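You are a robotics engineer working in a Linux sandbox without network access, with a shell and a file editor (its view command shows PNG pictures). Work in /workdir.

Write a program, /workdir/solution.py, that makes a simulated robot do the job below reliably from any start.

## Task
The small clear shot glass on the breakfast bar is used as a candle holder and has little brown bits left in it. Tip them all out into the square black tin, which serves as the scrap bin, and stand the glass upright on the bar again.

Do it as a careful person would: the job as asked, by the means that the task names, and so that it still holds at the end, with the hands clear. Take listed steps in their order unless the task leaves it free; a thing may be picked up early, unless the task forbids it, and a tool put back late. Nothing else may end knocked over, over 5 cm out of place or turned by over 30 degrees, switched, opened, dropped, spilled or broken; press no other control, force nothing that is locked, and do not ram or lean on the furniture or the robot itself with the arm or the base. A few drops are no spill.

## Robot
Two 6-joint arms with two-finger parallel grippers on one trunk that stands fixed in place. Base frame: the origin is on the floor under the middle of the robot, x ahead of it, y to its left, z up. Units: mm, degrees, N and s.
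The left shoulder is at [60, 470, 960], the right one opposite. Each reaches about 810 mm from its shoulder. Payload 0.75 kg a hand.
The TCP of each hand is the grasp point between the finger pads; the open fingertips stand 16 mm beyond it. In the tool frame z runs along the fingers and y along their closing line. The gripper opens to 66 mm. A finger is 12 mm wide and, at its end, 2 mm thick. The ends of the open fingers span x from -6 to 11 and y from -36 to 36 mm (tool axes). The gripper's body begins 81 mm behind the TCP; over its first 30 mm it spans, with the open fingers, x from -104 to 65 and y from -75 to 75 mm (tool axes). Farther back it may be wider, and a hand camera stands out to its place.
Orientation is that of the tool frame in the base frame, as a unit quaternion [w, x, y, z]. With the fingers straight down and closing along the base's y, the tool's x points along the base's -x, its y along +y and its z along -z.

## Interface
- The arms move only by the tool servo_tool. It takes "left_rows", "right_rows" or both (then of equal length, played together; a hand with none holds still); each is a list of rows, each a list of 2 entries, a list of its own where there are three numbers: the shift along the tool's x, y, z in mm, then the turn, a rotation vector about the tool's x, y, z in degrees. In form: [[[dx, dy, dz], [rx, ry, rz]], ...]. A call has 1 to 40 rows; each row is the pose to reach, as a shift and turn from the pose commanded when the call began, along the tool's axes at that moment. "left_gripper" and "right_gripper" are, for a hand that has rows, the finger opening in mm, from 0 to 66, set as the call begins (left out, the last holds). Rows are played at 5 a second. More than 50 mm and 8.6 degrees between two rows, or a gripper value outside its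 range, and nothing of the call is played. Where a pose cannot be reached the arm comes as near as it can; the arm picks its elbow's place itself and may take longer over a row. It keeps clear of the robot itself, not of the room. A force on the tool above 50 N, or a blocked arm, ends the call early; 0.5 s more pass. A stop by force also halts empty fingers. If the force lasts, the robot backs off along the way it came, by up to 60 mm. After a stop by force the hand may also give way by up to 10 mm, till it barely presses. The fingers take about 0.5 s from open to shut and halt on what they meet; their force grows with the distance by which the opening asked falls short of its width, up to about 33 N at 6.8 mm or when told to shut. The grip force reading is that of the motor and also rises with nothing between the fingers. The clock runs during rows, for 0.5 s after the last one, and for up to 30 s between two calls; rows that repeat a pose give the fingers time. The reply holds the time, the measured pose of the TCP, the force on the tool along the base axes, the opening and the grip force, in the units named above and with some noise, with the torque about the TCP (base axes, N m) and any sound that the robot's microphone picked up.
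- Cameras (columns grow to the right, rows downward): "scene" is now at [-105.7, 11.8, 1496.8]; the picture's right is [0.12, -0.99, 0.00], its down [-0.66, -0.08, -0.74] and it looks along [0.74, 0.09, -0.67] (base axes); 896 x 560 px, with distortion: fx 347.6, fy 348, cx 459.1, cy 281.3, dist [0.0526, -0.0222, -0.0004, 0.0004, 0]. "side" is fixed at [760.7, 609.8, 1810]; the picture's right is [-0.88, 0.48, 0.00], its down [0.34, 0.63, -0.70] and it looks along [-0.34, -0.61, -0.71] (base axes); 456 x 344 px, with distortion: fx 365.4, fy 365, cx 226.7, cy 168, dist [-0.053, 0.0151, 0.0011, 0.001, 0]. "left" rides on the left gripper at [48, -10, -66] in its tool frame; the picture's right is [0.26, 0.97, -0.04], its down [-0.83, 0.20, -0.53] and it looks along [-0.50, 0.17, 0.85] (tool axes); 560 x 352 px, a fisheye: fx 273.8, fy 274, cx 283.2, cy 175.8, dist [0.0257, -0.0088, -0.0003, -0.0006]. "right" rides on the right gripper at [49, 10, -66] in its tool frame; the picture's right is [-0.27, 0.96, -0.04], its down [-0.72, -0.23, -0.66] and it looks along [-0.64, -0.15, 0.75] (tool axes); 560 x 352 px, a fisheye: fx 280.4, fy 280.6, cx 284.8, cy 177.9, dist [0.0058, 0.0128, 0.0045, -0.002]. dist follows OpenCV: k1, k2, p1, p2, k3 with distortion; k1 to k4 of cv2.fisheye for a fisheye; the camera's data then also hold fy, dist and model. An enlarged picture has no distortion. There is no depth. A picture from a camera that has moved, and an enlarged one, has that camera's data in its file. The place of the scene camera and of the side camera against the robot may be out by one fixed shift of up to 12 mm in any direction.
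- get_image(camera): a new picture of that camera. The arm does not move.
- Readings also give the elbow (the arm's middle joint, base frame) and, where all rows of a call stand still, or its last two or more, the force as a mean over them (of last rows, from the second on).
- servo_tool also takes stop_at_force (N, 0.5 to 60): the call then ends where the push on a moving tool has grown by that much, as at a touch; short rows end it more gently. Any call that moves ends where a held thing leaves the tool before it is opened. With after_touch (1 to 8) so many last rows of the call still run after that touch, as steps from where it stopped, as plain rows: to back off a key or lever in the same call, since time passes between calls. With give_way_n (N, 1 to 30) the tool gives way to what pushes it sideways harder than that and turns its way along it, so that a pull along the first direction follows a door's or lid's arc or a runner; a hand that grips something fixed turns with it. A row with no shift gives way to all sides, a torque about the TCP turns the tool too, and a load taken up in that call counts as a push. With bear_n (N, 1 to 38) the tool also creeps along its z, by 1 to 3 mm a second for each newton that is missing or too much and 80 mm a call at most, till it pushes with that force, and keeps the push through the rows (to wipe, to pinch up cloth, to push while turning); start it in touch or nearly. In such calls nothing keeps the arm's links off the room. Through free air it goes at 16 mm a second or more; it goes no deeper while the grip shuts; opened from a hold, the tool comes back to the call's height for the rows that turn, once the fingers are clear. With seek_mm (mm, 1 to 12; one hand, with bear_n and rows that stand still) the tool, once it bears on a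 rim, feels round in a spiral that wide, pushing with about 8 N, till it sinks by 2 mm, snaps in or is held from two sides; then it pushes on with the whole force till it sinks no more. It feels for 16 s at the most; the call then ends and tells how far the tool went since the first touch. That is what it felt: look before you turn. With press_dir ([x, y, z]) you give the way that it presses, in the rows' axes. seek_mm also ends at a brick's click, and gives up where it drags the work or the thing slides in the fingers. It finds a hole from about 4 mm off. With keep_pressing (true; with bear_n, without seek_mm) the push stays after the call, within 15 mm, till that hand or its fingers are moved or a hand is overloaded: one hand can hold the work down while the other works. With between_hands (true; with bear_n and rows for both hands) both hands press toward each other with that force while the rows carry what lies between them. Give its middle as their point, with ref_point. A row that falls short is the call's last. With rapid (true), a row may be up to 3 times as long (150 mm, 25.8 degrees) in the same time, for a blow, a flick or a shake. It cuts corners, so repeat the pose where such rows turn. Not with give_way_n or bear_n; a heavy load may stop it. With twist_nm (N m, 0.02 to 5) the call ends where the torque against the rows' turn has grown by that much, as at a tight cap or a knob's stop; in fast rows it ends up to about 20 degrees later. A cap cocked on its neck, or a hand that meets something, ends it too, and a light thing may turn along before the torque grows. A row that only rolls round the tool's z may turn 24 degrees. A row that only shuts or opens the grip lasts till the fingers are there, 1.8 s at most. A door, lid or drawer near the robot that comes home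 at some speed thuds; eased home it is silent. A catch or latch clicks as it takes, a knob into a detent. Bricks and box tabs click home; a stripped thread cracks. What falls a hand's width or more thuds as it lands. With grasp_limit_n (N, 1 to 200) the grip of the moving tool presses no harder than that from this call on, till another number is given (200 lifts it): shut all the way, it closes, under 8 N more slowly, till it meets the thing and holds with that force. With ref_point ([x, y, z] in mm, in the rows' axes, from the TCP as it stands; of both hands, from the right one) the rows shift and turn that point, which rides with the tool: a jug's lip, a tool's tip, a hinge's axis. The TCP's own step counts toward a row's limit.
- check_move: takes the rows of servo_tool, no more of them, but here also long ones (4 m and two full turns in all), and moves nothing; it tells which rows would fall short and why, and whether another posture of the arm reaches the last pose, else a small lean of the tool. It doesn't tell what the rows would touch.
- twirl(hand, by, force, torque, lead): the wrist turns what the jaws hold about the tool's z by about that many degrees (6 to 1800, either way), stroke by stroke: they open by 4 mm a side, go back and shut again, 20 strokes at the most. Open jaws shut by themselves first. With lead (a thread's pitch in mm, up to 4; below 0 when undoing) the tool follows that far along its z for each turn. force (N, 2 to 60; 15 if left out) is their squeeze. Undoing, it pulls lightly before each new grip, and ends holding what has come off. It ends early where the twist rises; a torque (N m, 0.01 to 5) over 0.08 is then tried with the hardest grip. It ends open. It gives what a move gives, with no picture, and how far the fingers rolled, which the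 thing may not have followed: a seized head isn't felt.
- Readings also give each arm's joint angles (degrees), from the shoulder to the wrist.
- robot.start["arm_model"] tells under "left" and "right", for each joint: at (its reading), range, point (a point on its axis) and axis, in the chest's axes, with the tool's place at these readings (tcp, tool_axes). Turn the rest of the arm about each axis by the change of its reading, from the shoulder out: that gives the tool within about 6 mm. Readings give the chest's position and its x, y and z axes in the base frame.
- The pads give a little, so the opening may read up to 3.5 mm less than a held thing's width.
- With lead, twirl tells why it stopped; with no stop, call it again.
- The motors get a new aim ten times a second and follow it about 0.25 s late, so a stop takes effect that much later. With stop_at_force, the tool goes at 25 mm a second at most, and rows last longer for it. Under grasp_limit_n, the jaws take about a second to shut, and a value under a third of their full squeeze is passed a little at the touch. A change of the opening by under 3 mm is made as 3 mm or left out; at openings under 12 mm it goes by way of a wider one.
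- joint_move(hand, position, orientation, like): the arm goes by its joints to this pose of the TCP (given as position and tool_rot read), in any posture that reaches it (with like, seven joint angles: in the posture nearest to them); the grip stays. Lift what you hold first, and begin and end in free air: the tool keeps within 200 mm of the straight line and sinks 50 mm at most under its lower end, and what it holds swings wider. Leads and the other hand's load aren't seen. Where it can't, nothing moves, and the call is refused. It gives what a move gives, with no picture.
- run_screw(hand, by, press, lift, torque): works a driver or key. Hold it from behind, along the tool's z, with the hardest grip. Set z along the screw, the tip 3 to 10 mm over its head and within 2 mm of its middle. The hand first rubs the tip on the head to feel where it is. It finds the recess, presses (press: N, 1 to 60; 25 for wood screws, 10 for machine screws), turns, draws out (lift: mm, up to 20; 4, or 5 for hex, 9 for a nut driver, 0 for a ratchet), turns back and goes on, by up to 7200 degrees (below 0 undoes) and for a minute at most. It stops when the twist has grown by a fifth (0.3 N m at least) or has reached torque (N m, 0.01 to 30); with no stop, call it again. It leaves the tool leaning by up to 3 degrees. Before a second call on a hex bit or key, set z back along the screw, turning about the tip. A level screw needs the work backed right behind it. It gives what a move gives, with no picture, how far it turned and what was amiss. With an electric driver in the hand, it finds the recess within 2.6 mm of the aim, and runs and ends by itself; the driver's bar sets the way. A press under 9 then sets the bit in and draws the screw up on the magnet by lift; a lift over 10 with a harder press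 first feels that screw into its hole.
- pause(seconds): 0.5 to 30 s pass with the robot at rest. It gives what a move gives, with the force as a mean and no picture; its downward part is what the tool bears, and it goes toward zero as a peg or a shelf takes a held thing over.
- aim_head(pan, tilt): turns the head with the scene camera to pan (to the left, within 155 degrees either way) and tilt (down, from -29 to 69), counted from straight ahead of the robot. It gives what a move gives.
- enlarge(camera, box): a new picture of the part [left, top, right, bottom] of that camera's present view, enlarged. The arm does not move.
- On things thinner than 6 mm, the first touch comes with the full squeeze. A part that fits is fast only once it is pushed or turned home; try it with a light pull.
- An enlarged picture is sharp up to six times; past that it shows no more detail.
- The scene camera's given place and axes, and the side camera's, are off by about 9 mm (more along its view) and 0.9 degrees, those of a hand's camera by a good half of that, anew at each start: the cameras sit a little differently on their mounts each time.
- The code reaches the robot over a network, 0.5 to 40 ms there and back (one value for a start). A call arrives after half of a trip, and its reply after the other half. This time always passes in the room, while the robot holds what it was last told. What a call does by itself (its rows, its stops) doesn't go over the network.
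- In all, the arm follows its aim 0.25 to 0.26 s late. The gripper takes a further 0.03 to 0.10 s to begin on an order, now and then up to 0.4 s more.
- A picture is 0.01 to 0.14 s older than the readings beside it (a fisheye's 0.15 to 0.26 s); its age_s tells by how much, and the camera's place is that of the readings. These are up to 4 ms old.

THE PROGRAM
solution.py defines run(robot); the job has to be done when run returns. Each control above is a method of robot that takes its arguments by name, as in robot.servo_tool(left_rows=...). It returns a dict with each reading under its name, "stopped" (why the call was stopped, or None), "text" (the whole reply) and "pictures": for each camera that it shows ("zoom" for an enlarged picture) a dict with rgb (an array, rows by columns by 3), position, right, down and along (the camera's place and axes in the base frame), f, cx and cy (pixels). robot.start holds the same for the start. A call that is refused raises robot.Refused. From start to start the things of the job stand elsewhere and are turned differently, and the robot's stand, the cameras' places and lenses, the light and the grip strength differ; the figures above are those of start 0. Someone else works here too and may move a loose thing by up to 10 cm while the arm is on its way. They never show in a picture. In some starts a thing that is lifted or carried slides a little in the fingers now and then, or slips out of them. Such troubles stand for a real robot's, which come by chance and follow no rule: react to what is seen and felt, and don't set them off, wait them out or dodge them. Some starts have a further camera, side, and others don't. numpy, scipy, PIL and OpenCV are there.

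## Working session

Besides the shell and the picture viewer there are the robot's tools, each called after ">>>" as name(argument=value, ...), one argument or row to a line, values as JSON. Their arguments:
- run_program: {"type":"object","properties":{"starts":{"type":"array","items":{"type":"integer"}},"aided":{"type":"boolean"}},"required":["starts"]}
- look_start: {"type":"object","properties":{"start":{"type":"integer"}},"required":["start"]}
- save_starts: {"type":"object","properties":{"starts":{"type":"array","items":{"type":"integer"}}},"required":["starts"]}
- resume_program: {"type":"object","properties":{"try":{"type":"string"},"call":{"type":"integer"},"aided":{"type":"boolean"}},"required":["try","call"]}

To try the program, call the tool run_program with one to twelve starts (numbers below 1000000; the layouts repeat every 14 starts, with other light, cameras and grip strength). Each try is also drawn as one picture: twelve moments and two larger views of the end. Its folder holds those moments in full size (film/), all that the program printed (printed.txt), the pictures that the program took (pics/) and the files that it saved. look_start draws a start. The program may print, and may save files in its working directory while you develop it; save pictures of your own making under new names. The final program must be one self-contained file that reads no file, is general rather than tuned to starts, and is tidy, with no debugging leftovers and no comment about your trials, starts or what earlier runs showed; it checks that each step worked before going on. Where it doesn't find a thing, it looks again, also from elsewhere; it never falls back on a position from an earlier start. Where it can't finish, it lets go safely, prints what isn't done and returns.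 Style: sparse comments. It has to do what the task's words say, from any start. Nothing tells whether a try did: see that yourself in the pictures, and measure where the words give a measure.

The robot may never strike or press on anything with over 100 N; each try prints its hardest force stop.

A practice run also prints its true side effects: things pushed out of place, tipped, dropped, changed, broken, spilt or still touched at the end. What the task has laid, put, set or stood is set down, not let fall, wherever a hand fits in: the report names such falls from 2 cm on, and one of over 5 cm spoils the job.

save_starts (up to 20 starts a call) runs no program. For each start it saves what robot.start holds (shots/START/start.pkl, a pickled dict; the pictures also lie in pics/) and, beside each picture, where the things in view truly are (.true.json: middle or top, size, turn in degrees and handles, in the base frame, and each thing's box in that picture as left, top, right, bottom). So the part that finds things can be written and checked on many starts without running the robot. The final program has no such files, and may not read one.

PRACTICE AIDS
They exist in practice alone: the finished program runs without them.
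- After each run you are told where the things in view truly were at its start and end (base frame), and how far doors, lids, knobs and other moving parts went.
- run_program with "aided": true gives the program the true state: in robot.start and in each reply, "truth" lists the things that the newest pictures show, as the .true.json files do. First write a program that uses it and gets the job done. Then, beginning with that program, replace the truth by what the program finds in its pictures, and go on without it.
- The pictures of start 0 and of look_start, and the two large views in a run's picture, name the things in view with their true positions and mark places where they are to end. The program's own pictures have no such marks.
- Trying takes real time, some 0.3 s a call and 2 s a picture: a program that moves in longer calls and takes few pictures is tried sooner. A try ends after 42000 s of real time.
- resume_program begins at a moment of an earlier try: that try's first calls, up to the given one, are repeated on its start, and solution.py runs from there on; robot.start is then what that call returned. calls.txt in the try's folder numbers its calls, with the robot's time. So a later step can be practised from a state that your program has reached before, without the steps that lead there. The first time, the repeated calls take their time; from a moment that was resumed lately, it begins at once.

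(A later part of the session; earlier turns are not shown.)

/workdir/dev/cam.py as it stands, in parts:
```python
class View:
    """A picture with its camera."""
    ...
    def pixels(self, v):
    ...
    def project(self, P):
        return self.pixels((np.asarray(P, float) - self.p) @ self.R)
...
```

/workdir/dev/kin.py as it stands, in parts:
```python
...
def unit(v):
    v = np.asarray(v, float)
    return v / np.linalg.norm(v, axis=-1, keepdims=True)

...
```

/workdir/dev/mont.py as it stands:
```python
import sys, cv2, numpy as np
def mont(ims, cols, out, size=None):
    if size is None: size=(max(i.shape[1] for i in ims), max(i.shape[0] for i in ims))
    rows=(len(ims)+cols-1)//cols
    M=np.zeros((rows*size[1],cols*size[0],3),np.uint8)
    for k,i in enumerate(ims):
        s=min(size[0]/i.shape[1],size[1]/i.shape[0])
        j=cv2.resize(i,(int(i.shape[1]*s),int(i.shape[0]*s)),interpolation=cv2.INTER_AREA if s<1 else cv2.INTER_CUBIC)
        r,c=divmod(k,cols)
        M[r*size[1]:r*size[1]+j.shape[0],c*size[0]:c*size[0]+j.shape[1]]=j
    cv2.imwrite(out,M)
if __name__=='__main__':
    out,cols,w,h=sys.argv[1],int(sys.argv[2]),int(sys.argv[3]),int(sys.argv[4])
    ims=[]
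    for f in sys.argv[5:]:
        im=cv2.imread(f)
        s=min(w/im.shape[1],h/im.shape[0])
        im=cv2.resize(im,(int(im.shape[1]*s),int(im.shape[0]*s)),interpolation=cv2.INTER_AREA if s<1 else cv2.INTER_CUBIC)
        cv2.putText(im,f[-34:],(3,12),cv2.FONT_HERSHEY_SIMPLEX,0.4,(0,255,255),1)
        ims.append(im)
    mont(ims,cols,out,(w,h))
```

View /workdir/runs/003_start6/film.png

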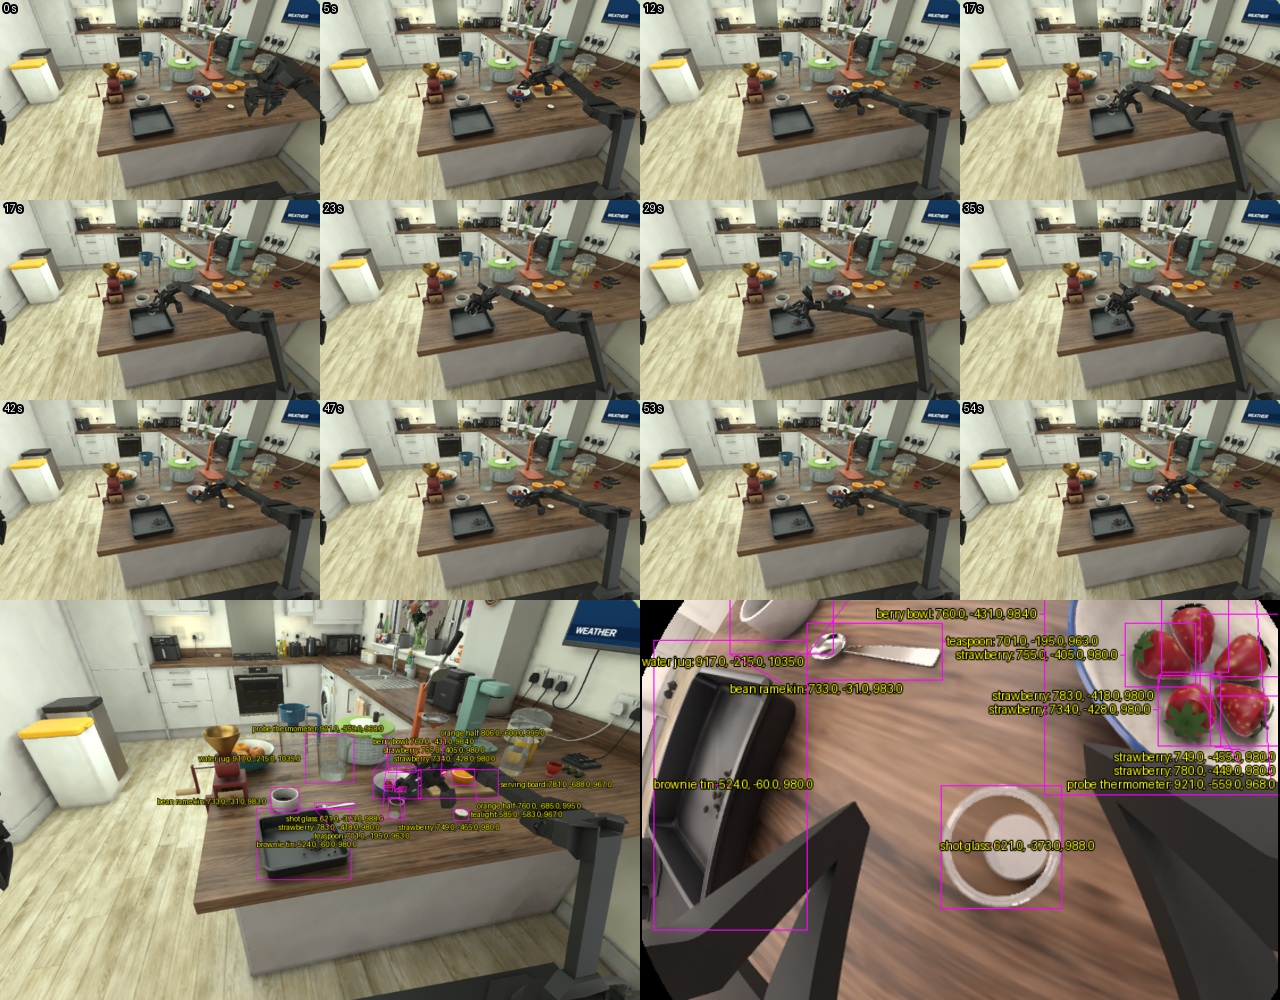

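```bash
cd /workdir && P=runs/003_start6/pics; python3 dev/mont.py dev/m1.png 3 560 352 $P/001_zoom.png $P/002_zoom.png $P/004_right.png $P/008_right.png $P/011_right.png $P/014_right.png $P/015_zoom.png $P/018_right.png $P/023_right.png;  python3 dev/mont.py dev/m2.png 3 560 352 $P/030_right.png $P/033_right.png $P/036_right.png $P/031_zoom.png $P/034_zoom.png $P/037_zoom.png $P/040_right.png $P/043_right.png $P/044_zoom.png; head -20 runs/003_start6/calls.txt | cut -c1-200; python3 - <<'E'
import pickle
L=pickle.load(open('/workdir/runs/003_start6/log.pkl','rb'))
for t,r in L[:4]: print(t,[k for k in r], r['text'][:300])
E
grep -A22 '^t: 12.2' runs/003_start6/printed.txt | cut -c1-150
```

```text
1 0.1 s enlarge
2 0.1 s enlarge
3 4.6 s servo_tool
4 4.6 s get_image
5 4.6 s get_image
6 5.6 s servo_tool
7 6.3 s servo_tool
8 6.3 s get_image
9 7.2 s servo_tool
10 7.9 s servo_tool
11 7.9 s get_image
12 7.9 s enlarge
13 9.5 s servo_tool
14 9.5 s get_image
15 9.5 s enlarge
16 12.2 s servo_tool
17 12.2 s get_image
18 14.2 s servo_tool
19 14.2 s get_image
20 17.3 s servo_tool
zoom ['stopped', 'text', '5.99 times; it has an f, cx and cy of its own', 'truth', 'pictures'] 5.99 times; it has an f, cx and cy of its own
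zoom ['stopped', 'text', '3.00 times; it has an f, cx and cy of its own', 'truth', 'pictures'] 3.00 times; it has an f, cx and cy of its own
hover ['stopped', 'text', 'taken', 'truth', 'pictures'] taken
hover ['stopped', 'text', 'taken', 'truth', 'pictures'] taken
t: 12.2
left_position: [300.0, 469.6, 1157.4]
left_tool_rot: [-0.005, 0.002, 1.0, -0.001]
left_ft_force: [-0.7, -1.0, -2.0]
left_mean force: [-0.33, -0.74, -1.82]
left_wrist_torque: [0.06, -0.35, -0.01]
left_gripper_width: 66.0
left_finger_force: 0.0
left_joint angles: [0.0, -19.3, 0.0, 91.0, 0.1, 108.9, -0.2]
left_elbow: [17.1, 470.0, 1263.0]
right_position: [617.9, -368.5, 992.0]
right_tool_rot: [-0.131, 0.868, 0.316, 0.36]
right_ft_force: [1.5, -0.5, 5.8]
right_mean force: [1.44, -0.92, 5.46]
right_wrist_torque: [0.11, 0.28, 0.21]
right_gripper_width: 39.6
right_finger_force: 19.5
right_joint angles: [1.4, 20.8, 0.0, 85.9, 40.5, 42.9, 118.4]
right_elbow: [222.0, -466.0, 1219.0]
right joints allow a turn about the tool's z of: [50.0, -290.0]
chest position: [0.0, 0.1, 959.7]
chest axes: [[1.0, 0.0, 0.0001], [0.0, 1.0, -0.0001], [-0.0001, 0.0001, 1.0]]
head pan, tilt: [-8.9, 32.8]
```

View /workdir/dev/m1.png

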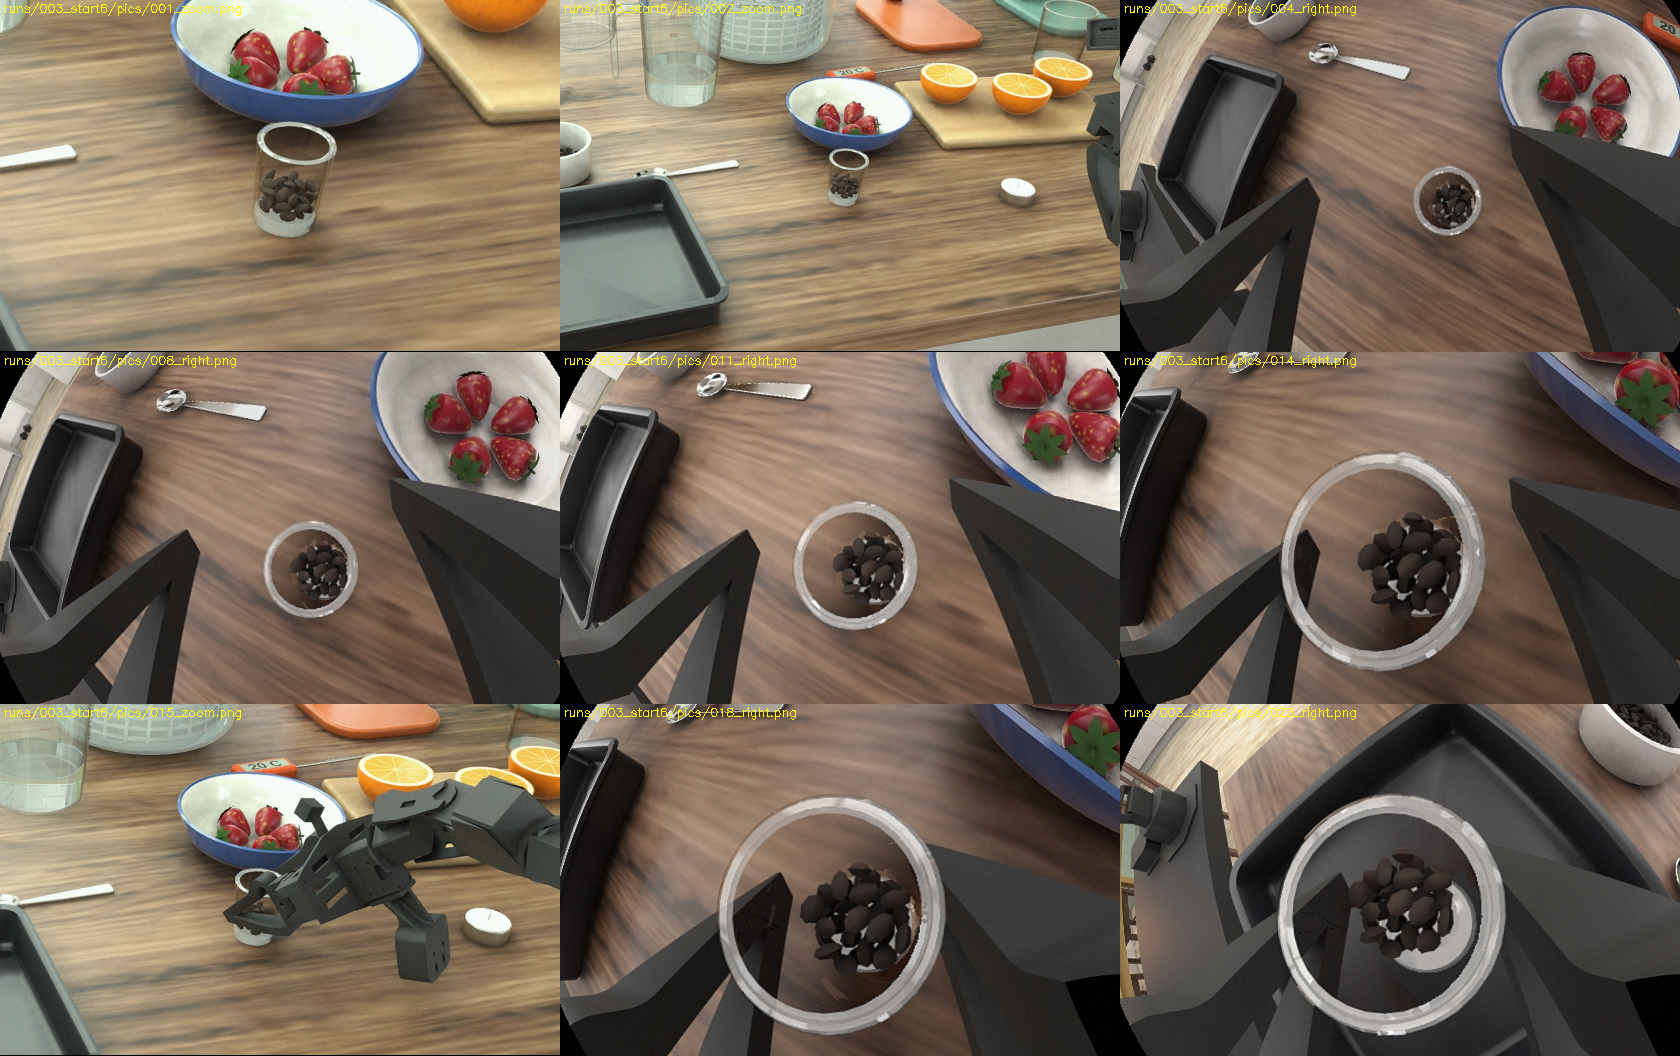

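View /workdir/dev/m2.png

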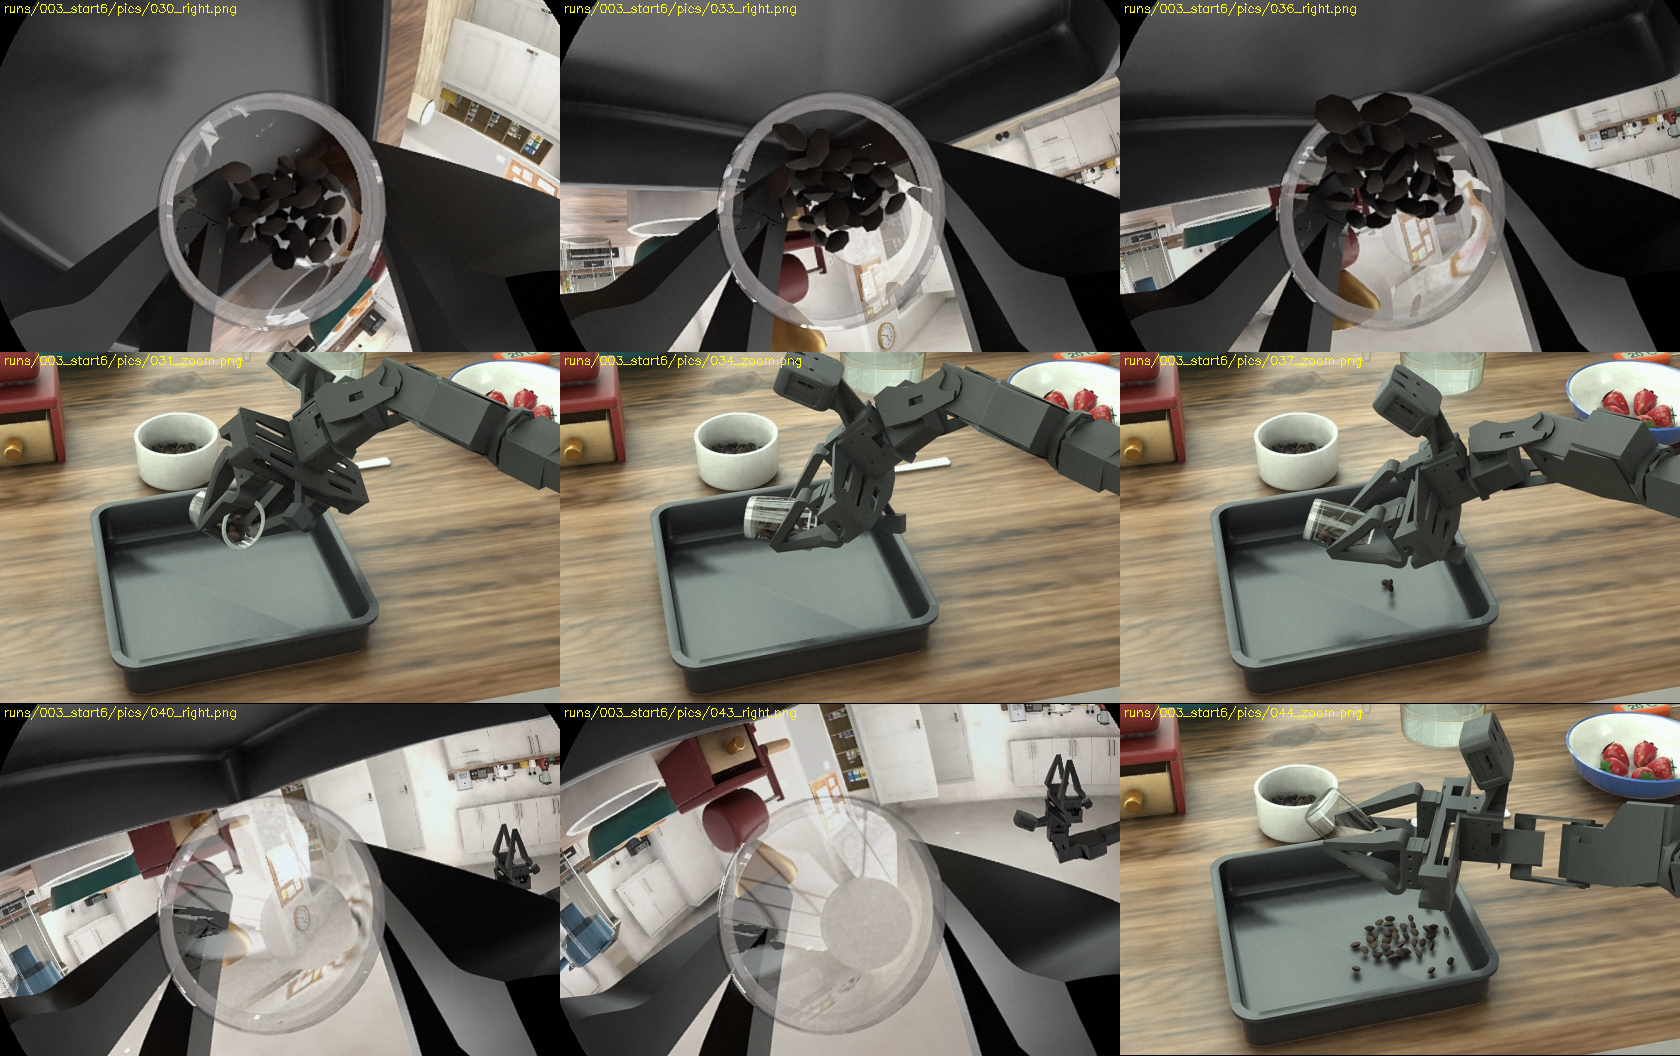

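>>> save_starts(
  starts=[20,21,22,23,24,25,26,27,28,29,30,31,32,33,34,35,36,37,38,39],
)

```text
shots/20: start.pkl, pics/000_scene.true.json, pics/000_right.true.json, pics/000_left.true.json, pics/000_side.true.json
shots/21: start.pkl, pics/000_scene.true.json, pics/000_right.true.json, pics/000_left.true.json, pics/000_side.true.json
shots/22: start.pkl, pics/000_scene.true.json, pics/000_right.true.json, pics/000_left.true.json, pics/000_side.true.json
shots/23: start.pkl, pics/000_scene.true.json, pics/000_right.true.json, pics/000_left.true.json, pics/000_side.true.json
shots/24: start.pkl, pics/000_scene.true.json, pics/000_right.true.json, pics/000_left.true.json, pics/000_side.true.json
shots/25: start.pkl, pics/000_scene.true.json, pics/000_right.true.json, pics/000_left.true.json, pics/000_side.true.json
shots/26: start.pkl, pics/000_scene.true.json, pics/000_right.true.json, pics/000_left.true.json, pics/000_side.true.json
shots/27: start.pkl, pics/000_scene.true.json, pics/000_right.true.json, pics/000_left.true.json, pics/000_side.true.json
shots/28: start.pkl, pics/000_scene.true.json, pics/000_right.true.json, pics/000_left.true.json, pics/000_side.true.json
shots/29: start.pkl, pics/000_scene.true.json, pics/000_right.true.json, pics/000_left.true.json, pics/000_side.true.json
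shots/30: start.pkl, pics/000_scene.true.json, pics/000_right.true.json, pics/000_left.true.json, pics/000_side.true.json
shots/31: start.pkl, pics/000_scene.true.json, pics/000_right.true.json, pics/000_left.true.json, pics/000_side.true.json
shots/32: start.pkl, pics/000_scene.true.json, pics/000_right.true.json, pics/000_left.true.json, pics/000_side.true.json
shots/33: start.pkl, pics/000_scene.true.json, pics/000_right.true.json, pics/000_left.true.json, pics/000_side.true.json
shots/34: start.pkl, pics/000_scene.true.json, pics/000_right.true.json, pics/000_left.true.json, pics/000_side.true.json
shots/35: start.pkl, pics/000_scene.true.json, pics/000_right.true.json, pics/000_left.true.json, pics/000_side.true.json
shots/36: start.pkl, pics/000_scene.true.json, pics/000_right.true.json, pics/000_left.true.json, pics/000_side.true.json
shots/37: start.pkl, pics/000_scene.true.json, pics/000_right.true.json, pics/000_left.true.json, pics/000_side.true.json
shots/38: start.pkl, pics/000_scene.true.json, pics/000_right.true.json, pics/000_left.true.json, pics/000_side.true.json
shots/39: start.pkl, pics/000_scene.true.json, pics/000_right.true.json, pics/000_left.true.json, pics/000_side.true.json
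```

```bash
cd /workdir && cat dev/kin.py dev/cam.py > dev/lib.py && cat > dev/t1.py <<'E'
import pickle,sys
sys.path.insert(0,'dev')
from lib import *
from mont import mont
ims=[]
for i in range(40):
    s=pickle.load(open(f'shots/{i}/start.pkl','rb'))
    for h in ('left','right'):
        V=View(s['pictures'][h]); w,x,y,z=s[h+'_tool_rot']; R=Rot.from_quat([x,y,z,w]).as_matrix(); p=np.array(s[h+'_position'])
        if i<12: print(i,h,(R.T@(V.p-p)).round(1),(R.T@V.R[:,2]).round(2),(R.T@V.R[:,0]).round(2),V.f,V.rgb.shape,V.fisheye, 'side' in s['pictures'])
        im=V.rgb[...,::-1].copy()
        for sy in (-1,1):
            for x in (-6,6,11):
                u=V.project(p+R@[x,sy*33,16]); cv2.circle(im,tuple(u.round().astype(int)),3,(0,0,255),-1)
        if i<8: ims.append(im)
mont(ims,4,'dev/m1.png',(448,282))
E
python3 dev/t1.py
```

```text
0 left [ 48.1 -10.5 -65.8] [-0.5   0.17  0.85] [ 0.26  0.97 -0.04] [273.8 274. ] (352, 560, 3) True True
0 right [ 49.4   9.5 -65.6] [-0.64 -0.15  0.75] [-0.27  0.96 -0.04] [280.4 280.6] (352, 560, 3) True True
1 left [ 44.6 -18.5 -63.1] [-0.58  0.13  0.81] [0.23 0.97 0.01] [264.3 264.4] (352, 560, 3) True True
1 right [ 49.2   9.2 -65.3] [-0.55 -0.12  0.82] [-0.31  0.95 -0.07] [249.6 249.8] (352, 560, 3) True True
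2 left [ 47.3  -6.8 -62.5] [-0.55  0.15  0.82] [ 0.22  0.97 -0.03] [286.7 286.9] (352, 560, 3) True True
2 right [ 58.4  12.5 -69.1] [-0.53 -0.07  0.84] [-0.29  0.95 -0.1 ] [253.2 253.4] (352, 560, 3) True True
3 left [ 47.1  -9.6 -64.2] [-0.53  0.14  0.83] [ 0.23  0.97 -0.02] [255.6 255.8] (352, 560, 3) True True
3 right [ 56.6   9.7 -67. ] [-0.54 -0.17  0.82] [-0.19  0.98  0.08] [261.9 262.1] (352, 560, 3) True True
4 left [ 44.8 -12.2 -63.4] [-0.62  0.2   0.76] [ 0.25  0.97 -0.05] [285.  285.2] (352, 560, 3) True True
4 right [ 56.2  12.8 -67.6] [-0.6  -0.14  0.79] [-0.18  0.98  0.04] [260.9 261.1] (352, 560, 3) True True
5 left [ 45.8 -15.4 -62.8] [-0.54  0.18  0.82] [ 0.25  0.97 -0.05] [263.6 263.8] (352, 560, 3) True True
5 right [ 51.6  12.4 -64.7] [-0.6  -0.17  0.78] [-0.26  0.96  0.01] [285.6 285.8] (352, 560, 3) True True
6 left [ 53.4 -14.7 -68. ] [-0.63  0.17  0.76] [0.31 0.95 0.05] [294.8 295. ] (352, 560, 3) True True
6 right [ 47.1  15.2 -63.5] [-0.54 -0.19  0.82] [-0.28  0.96  0.04] [260.4 260.6] (352, 560, 3) True True
7 left [ 46.2 -18.7 -63.3] [-0.65  0.1   0.75] [0.21 0.98 0.05] [272.9 273.1] (352, 560, 3) True True
7 right [ 51.4  12.1 -64.6] [-0.64 -0.13  0.76] [-0.2   0.98 -0.01] [254.9 255.1] (352, 560, 3) True True
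8 left [ 50.2 -12.6 -66.4] [-0.59  0.11  0.8 ] [ 0.16  0.99 -0.02] [270.  270.2] (352, 560, 3) True True
8 right [ 46.5   4.9 -63.2] [-0.57 -0.16  0.81] [-0.27  0.96  0.01] [276.7 276.9] (352, 560, 3) True True
9 left [ 45.7 -11.4 -65.2] [-0.63  0.1   0.77] [0.25 0.97 0.08] [268.  268.1] (352, 560, 3) True True
9 right [ 56.3   9.5 -67.1] [-0.51 -0.18  0.84] [-0.2   0.98  0.08] [259.2 259.4] (352, 560, 3) True True
10 left [ 50.4 -18.2 -66.1] [-0.51  0.2   0.84] [ 0.33  0.94 -0.02] [279.7 279.9] (352, 560, 3) True True
10 right [ 45.9   5.7 -63.8] [-0.64 -0.15  0.75] [-0.27  0.96 -0.04] [272.8 273. ] (352, 560, 3) True True
11 left [ 50.9  -9.4 -64.5] [-0.59  0.15  0.79] [ 0.22  0.98 -0.02] [281.7 281.9] (352, 560, 3) True True
11 right [ 45.2  15.1 -65.4] [-0.61 -0.23  0.76] [-0.35  0.94  0.  ] [294.  294.2] (352, 560, 3) True True
```

View /workdir/dev/m1.png

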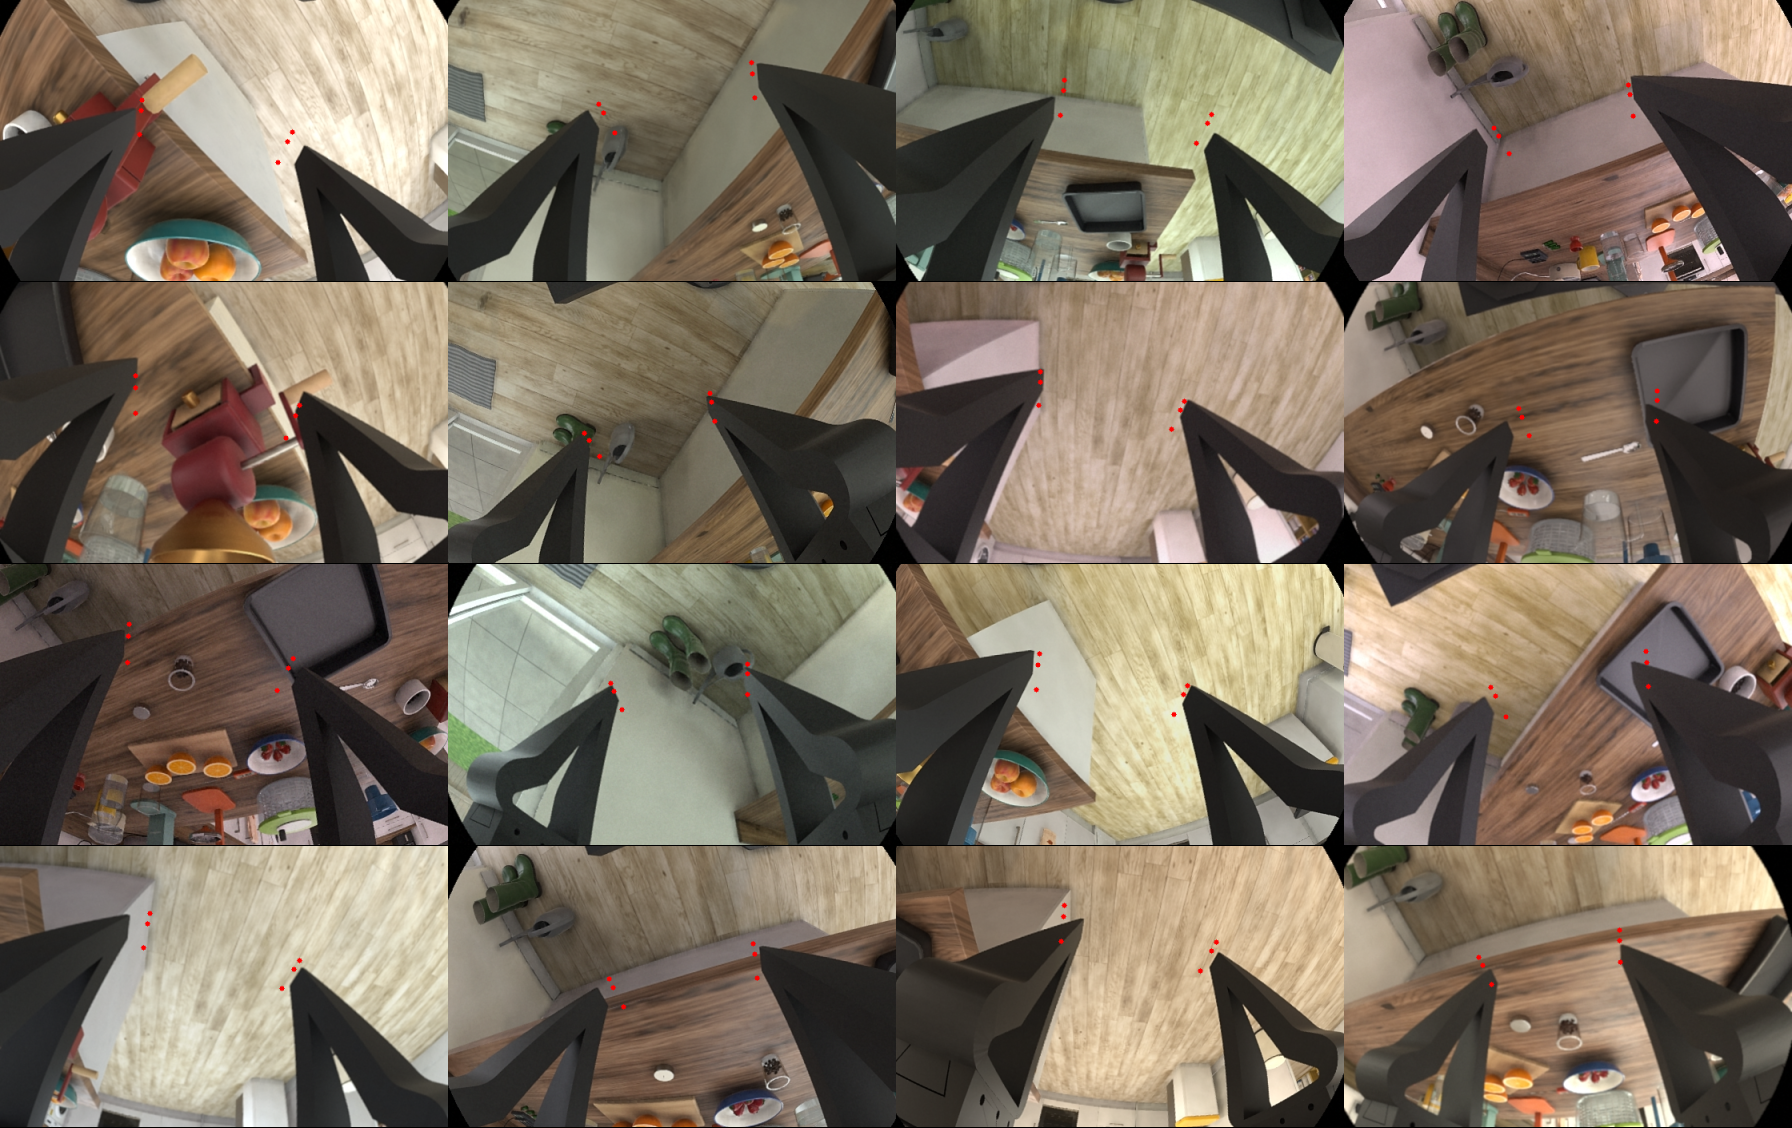

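```bash
cd /workdir && cat > dev/t2.py <<'E'
import pickle,sys,time
sys.path.insert(0,'dev')
from lib import *
from mont import mont
from scipy.optimize import minimize
def sample(img,uv):
    m=uv.reshape(-1,2).astype(np.float32); n=len(m); m=np.pad(m,((0,-n%1024),(0,0))).reshape(-1,1024,2)
    o=cv2.remap(img,m,None,cv2.INTER_LINEAR,borderMode=cv2.BORDER_REPLICATE)
    return o.reshape(-1,*img.shape[2:])[:n].reshape(uv.shape[:-1]+img.shape[2:])
D=[]
for i in range(40):
    s=pickle.load(open(f'shots/{i}/start.pkl','rb'))
    for h in ('left','right'):
        V=View(s['pictures'][h]); w,x,y,z=s[h+'_tool_rot']; R=Rot.from_quat([x,y,z,w]).as_matrix(); p=np.array(s[h+'_position'])
        V.p=R.T@(V.p-p); V.R=R.T@V.R; V.log=np.log(cv2.GaussianBlur(V.rgb.astype(np.float32),(0,0),0.8)+15); V.half=s[h+'_gripper_width']/2
        D.append(V)
def outline(m,half):
    xt,xb,th,xl,xu,yu=m
    segs=[((xt,0,16),(xb,0,16),5),((xb,0,16),(xl,0,-24),12),((xu,yu,-9),(xt,th,16),12)]
    P,T=[],[]
    for s in (1,-1):
        for a,b,n in segs:
            a=(np.array(a)+[0,half,0])*[1,s,1]; b=(np.array(b)+[0,half,0])*[1,s,1]
            for t in (np.arange(n)+.5)/n: P.append(a+(b-a)*t); T.append(s*unit(b-a))
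    return np.array(P),np.array(T)
def score(V,P,T,offs,w):
    t=unit(V.project(P+T)-V.project(P)); n=np.c_[-t[:,1],t[:,0]]
    uv=V.project(P-offs[:,None])
    a,b=sample(V.log,uv+w*n),sample(V.log,uv-w*n)
    d=a-b
    return (np.tanh(d.max(-1)/0.4)).mean(-1)
def grid(r,n): 
    g=np.linspace(-r,r,n); return np.stack(np.meshgrid(g,g,g),-1).reshape(-1,3)
def fit(V,m):
    P,T=outline(m,V.half); o=np.zeros(3)
    for r,n,w in ((14,15,5),(3,7,2.5),(1.2,7,1.3)):
        G=o+grid(r,n); s=score(V,P,T,G,w); o=G[s.argmax()]
    return o,s.max()
m=np.array([6,-6,2,-20,13,10.])
L=pickle.load(open('runs/003_start6/log.pkl','rb'))
for it in range(6):
    F=[fit(V,m) for V in D]; O=np.array([f[0] for f in F]); S=np.array([f[1] for f in F])
    print(m.round(2),O.mean(0).round(2),O.std(0).round(2),S.mean().round(3),np.sort(S)[:5].round(2))
    w=[6,4,3,2,1.5,1.5][it]
    def c(x):
        P,T=outline(x[:6],33)
        return -np.mean([score(V,P,T,(o+x[6:])[None],w)[0] for V,o in zip(D,O)])
    r=minimize(c,np.r_[m,0,0,0],method='Powell',options=dict(maxfev=500,xtol=.02)); m=r.x[:6]
ims=[]
for k in np.argsort(S)[[0,1,2,3,10,20,30,40]]:
    V=D[k]; im=V.rgb[...,::-1].copy(); o,s=fit(V,m)
    for u in V.project(outline(m,33)[0]-o): cv2.circle(im,tuple(u.round().astype(int)),2,(0,0,255),-1)
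    ims.append(im); print(k,o,s)
mont(ims,4,'dev/m1.png',(448,282))
print(np.abs(O).max(0))
E
time python3 dev/t2.py
```

```text
[  6.  -6.   2. -20.  13.  10.] [-5.61  1.03  9.16] [5.05 3.56 6.39] 0.491 [0.23 0.35 0.36 0.36 0.38]
[  4.35  -4.35   6.94 -12.11  10.6   11.86] [-3.93  1.05  1.79] [4.78 3.37 5.13] 0.712 [0.5  0.53 0.54 0.55 0.55]
[  3.4   -4.19   6.48 -10.73  11.11  11.  ] [-3.89  1.06  0.92] [4.73 3.34 5.25] 0.725 [0.41 0.49 0.5  0.54 0.58]
[  3.79  -4.45   5.43 -11.42  11.04  11.01] [-4.08  1.06  1.25] [4.71 3.37 5.17] 0.743 [0.43 0.5  0.52 0.59 0.59]
[  4.41  -4.6    3.26 -11.9   10.71  10.88] [-4.46  1.03  1.44] [4.63 3.36 5.1 ] 0.752 [0.49 0.52 0.53 0.54 0.6 ]
[  4.45  -4.61   2.95 -12.06  10.7   10.85] [-4.52  1.05  1.49] [4.64 3.35 5.09] 0.754 [0.49 0.53 0.54 0.54 0.6 ]
17 [-11.    4.    5.4] 0.49882922
23 [  3.4   7.  -12.2] 0.527285
47 [-9.  10.   5.8] 0.5352866
37 [-4.6 -5.4  4.8] 0.54028183
36 [-5.6  6.   2.8] 0.6196541
31 [-5.4  8.6 -0.8] 0.67302465
28 [-13.    1.4  -0.6] 0.704276
44 [ 3.4  1.6 -4.2] 0.73723674
[13.4 10.  17.4]
real	0m42.476s
user	0m40.843s
sys	0m2.450s
```

View /workdir/dev/m1.png

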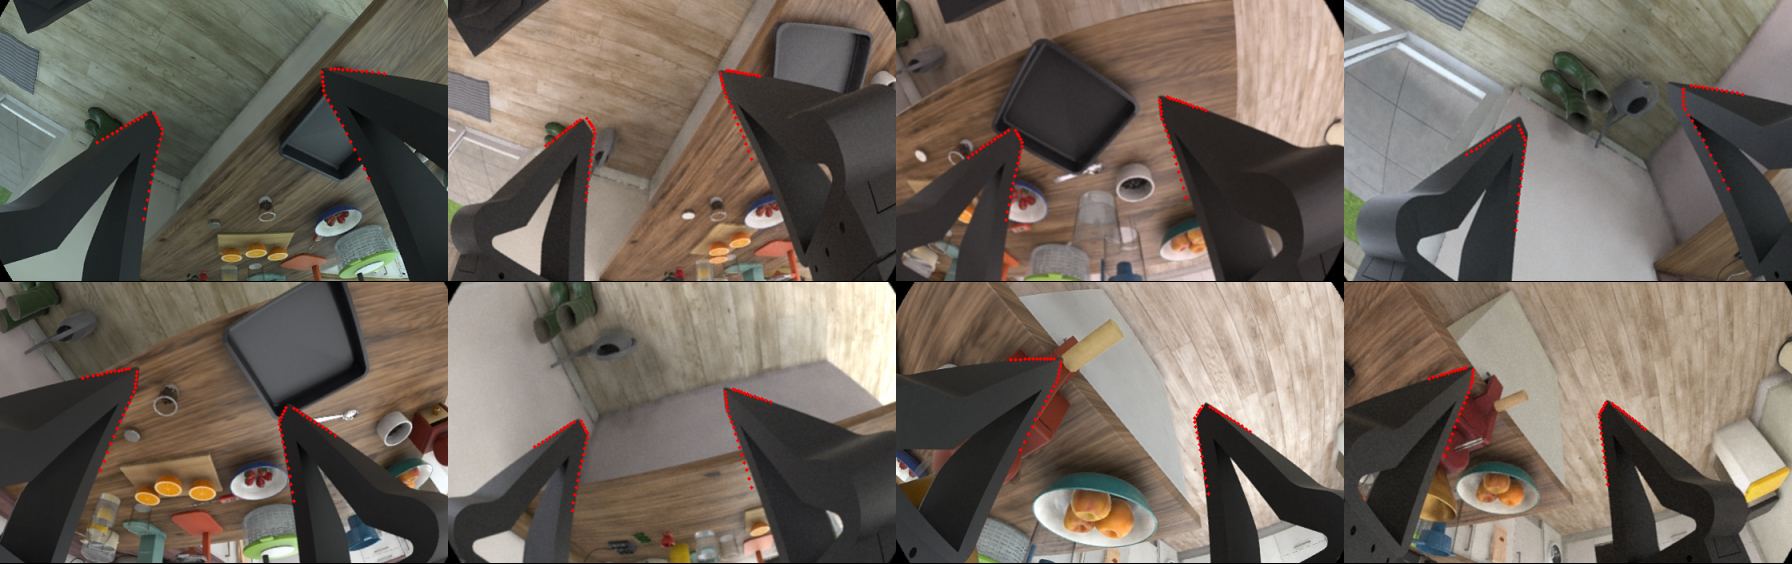

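```bash
cd /workdir && sed -n '1,/^m=np.array/p' dev/t2.py > dev/t3.py && cat >> dev/t3.py <<'E'
from scipy.optimize import least_squares
from scipy.sparse import lil_matrix
m=np.array([4.45,-4.6,2.95,-12.06,10.7,10.85])
O=np.array([fit(V,m)[0] for V in D]); sh=O.mean(0); O-=sh
# corners: upper back, upper tip outer, tip top inner, tip bottom, lower back
C0=np.array([[10.7,10.85,-9],[4.45,2.95,16],[4.45,0,16],[-4.6,0,16],[-12.06,0,-24]])+[0,33,0]
C=np.stack([C0,C0*[1,-1,1]])-sh; Cp=C.copy()
def pts(C):
    P,T=[],[]
    for s,c in zip((1,-1),C):
        for i,n in ((0,12),(2,4),(3,14)):
            for t in (np.arange(n)+1)/(n+1): P.append(c[i]+(c[i+1]-c[i])*t); T.append(s*unit(c[i+1]-c[i]))
    return np.array(P),np.array(T)
X=np.c_[O,np.zeros((len(D),3))]
def proj(V,P,x): return V.pixels((P-V.p-x[:3])@Rot.from_rotvec(np.radians(x[3:])).as_matrix()@V.R)
for it in range(8):
    P,T=pts(C); M=[]
    rr=[14,14,12,10,8,6,5,4][it]
    for V,x in zip(D,X):
        uv=proj(V,P,x); t=unit(proj(V,P+T,x)-uv); n=np.c_[-t[:,1],t[:,0]]
        k=np.arange(-rr,rr+.01,.25); q=uv[:,None]+k[:,None]*n[:,None]
        lin=np.exp(V.log)
        e=((sample(lin,q+n[:,None])-sample(lin,q-n[:,None])).max(-1)); j=e.argmax(1)
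        M.append((q[np.arange(len(j)),j],n,np.clip(e.max(1)/20,0,1)))
    def res(z):
        C=z[:30].reshape(2,5,3); X=z[30:].reshape(-1,6); P,_=pts(C)
        r=[np.r_[((proj(V,P,x)-q)*n).sum(1)*w*2, x[:3]/4, x[3:]/.35] for V,x,(q,n,w) in zip(D,X,M)]
        return np.r_[np.concatenate(r),(C-Cp).ravel()/6]
    N=len(P)+6; S=lil_matrix((N*len(D)+30,30+6*len(D)),dtype=int); S[:,:30]=1
    for i in range(len(D)): S[i*N:(i+1)*N,30+6*i:36+6*i]=1
    from scipy.optimize._numdiff import approx_derivative
    z=np.r_[C.ravel(),X.ravel()]
    for _ in range(5):
        r=res(z); J=approx_derivative(res,z,sparsity=S,method='2-point',abs_step=1e-4).toarray(); w=1/np.sqrt(1+(r/2)**2)
        z=z-np.linalg.lstsq(J*w[:,None],r*w,rcond=None)[0]
    C=z[:30].reshape(2,5,3); X=z[30:].reshape(-1,6)
    R_=np.abs(res(z)[:-30].reshape(len(D),-1)[:,:-6])/2
    print(it,np.median(R_).round(2),np.sort(R_.mean(1))[-5:].round(2))
print(C.round(1)); print(X.mean(0).round(2),X.std(0).round(2))
print(X[::2].mean(0).round(2),X[1::2].mean(0).round(2))
E_=np.array([x[:3]@V.R for V,x in zip(D,X)]); print(E_.std(0),np.abs(E_).max(0))
E
time python3 dev/t3.py
```

```text
0 0.16 [1.8  1.88 2.12 2.34 2.77]
1 0.16 [1.9  2.05 2.15 2.23 2.46]
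2 0.19 [1.78 1.94 2.34 2.57 2.65]
3 0.17 [0.98 1.04 1.11 1.83 2.26]
4 0.19 [0.88 0.94 1.1  1.24 2.09]
5 0.16 [0.79 0.8  0.82 0.87 1.1 ]
6 0.15 [0.47 0.48 0.5  0.56 0.68]
7 0.17 [0.48 0.49 0.54 0.54 0.64]
[[[ 16.   34.1  -3.5]
  [ 16.3  34.8  -5.1]
  [  8.6  28.5   6.8]
  [  5.2  28.3   6.5]
  [ -5.3  31.2 -23.3]]

 [[ 18.5 -40.9 -15.6]
  [ 11.9 -26.7  17.7]
  [  9.7 -30.2   6.6]
  [  5.2 -30.2   6.5]
  [ -8.7 -33.9 -33.1]]]
[-0.14  0.03  0.6  -0.01 -0.01 -0.05] [4.2  3.44 4.76 0.3  0.23 0.52]
[ 0.15  0.94 -0.06 -0.01 -0.06 -0.06] [-0.44 -0.88  1.25 -0.01  0.04 -0.05]
[3.40103605 3.17301712 5.51540287] [10.11796792  8.69843499 16.88634262]
real	0m12.685s
user	0m18.820s
sys	0m0.762s
```

```bash
cd /workdir && cat >> dev/t3.py <<'E'
cam=np.mean([V.p for V in D],0); k=1.135
c=np.array([[15,42,-5],[7,35,16],[5,33.3,16],[-.5,33.3,16],[-14,37,-24]],float)
X[:,:3]=np.array([cam+(V.p+x[:3]-cam)*k-V.p for V,x in zip(D,X)])+[0,1,0]
def mk(a): 
    c=np.array([[a[0],a[1],-5],[a[2],a[3],a[8]],[a[4],33.3,a[8]],[a[5],33.3,a[8]],[a[6],a[7],-24]]); return np.stack([c,c*[1,-1,1]])
a=np.array([15,42,7,35,5,-.5,-14,37,16.])
for it in range(7):
    P,T=pts(mk(a)); M=[]
    rr=[14,12,10,8,6,5,4][it]
    for V,x in zip(D,X):
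        uv=proj(V,P,x); t=unit(proj(V,P+T,x)-uv); n=np.c_[-t[:,1],t[:,0]]
        k=np.arange(-rr,rr+.01,.25); q=uv[:,None]+k[:,None]*n[:,None]
        lin=np.exp(V.log)
        e=((sample(lin,q+n[:,None])-sample(lin,q-n[:,None])).max(-1)); j=e.argmax(1)
        M.append((q[np.arange(len(j)),j],n,np.clip(e.max(1)/20,0,1)))
    def res(z):
        X=z[9:].reshape(-1,6); P,_=pts(mk(z[:9]))
        r=[np.r_[((proj(V,P,x)-q)*n).sum(1)*w*2, x[:3]/400, x[3:]/.35] for V,x,(q,n,w) in zip(D,X,M)]
        return np.concatenate(r)
    N=len(P)+6; S=lil_matrix((N*len(D),9+6*len(D)),dtype=int); S[:,:9]=1
    for i in range(len(D)): S[i*N:(i+1)*N,9+6*i:15+6*i]=1
    z=np.r_[a,X.ravel()]
    G=np.zeros((3,len(z)))
    for j in range(3): G[j,9+j::6]=10/len(D)
    for _ in range(5):
        r=res(z); J=approx_derivative(res,z,sparsity=S,method='2-point',abs_step=1e-4).toarray(); w=1/np.sqrt(1+(r/2)**2)
        z=z-np.linalg.lstsq(np.r_[J*w[:,None],G],np.r_[r*w,G@z],rcond=None)[0]
    a=z[:9]; X=z[9:].reshape(-1,6)
    R_=np.abs(res(z).reshape(len(D),-1)[:,:-6])/2
    print(it,np.median(R_).round(2),np.sort(R_.mean(1))[-5:].round(2))
print(mk(a)[0].round(1)); print(X.mean(0).round(2),X.std(0).round(2))
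Tp=np.array([V.p+x[:3] for V,x in zip(D,X)]); print('true cam',Tp[::2].mean(0),Tp[::2].std(0),Tp[1::2].mean(0),Tp[1::2].std(0))
Tp=np.array([V.p for V,x in zip(D,X)]); print('given cam',Tp[::2].mean(0),Tp[::2].std(0),Tp[1::2].mean(0),Tp[1::2].std(0))
E_=np.array([x[:3]@V.R for V,x in zip(D,X)]); print(E_.std(0),np.abs(E_).max(0))
np.save('dev/camoff.npy',X)
E
time python3 dev/t3.py | tail -18
```

```text
[ 0.15  0.94 -0.06 -0.01 -0.06 -0.06] [-0.44 -0.88  1.25 -0.01  0.04 -0.05]
[3.40103605 3.17301712 5.51540287] [10.11796792  8.69843499 16.88634262]
0 0.18 [2.4  2.76 2.81 2.83 3.04]
1 0.16 [1.54 1.81 1.87 1.89 2.53]
2 0.19 [1.33 1.35 1.36 2.19 2.53]
3 0.23 [1.27 1.29 1.31 1.33 1.43]
4 0.19 [0.64 0.65 0.68 0.76 0.9 ]
5 0.18 [0.53 0.53 0.54 0.6  0.75]
6 0.18 [0.45 0.46 0.49 0.54 0.68]
[[ 12.5  45.7  -5. ]
 [  7.9  36.1  17.4]
 [136.7  33.3  17.4]
 [ -0.8  33.3  17.4]
 [-15.8  37.5 -24. ]]
[-0.    0.65 -0.01 -0.12 -0.07 -0.17] [4.88 3.77 5.47 0.34 0.26 0.58]
true cam [ 49.38807578 -13.23523306 -66.41192818] [5.71477826 4.95032021 5.71265667] [ 51.52615505  12.6197582  -65.0902008 ] [6.23168566 4.86057584 6.1457621 ]
given cam [ 49.31269614 -13.27320019 -65.64654196] [3.01603898 3.81511947 1.78600314] [ 51.6015352   11.35683738 -65.82750766] [3.59377954 3.75087087 1.87969737]
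[3.75212425 3.82913982 6.26243543] [10.53346716  9.73464465 18.00807942]
real	0m17.157s
user	0m27.710s
sys	0m0.927s
```

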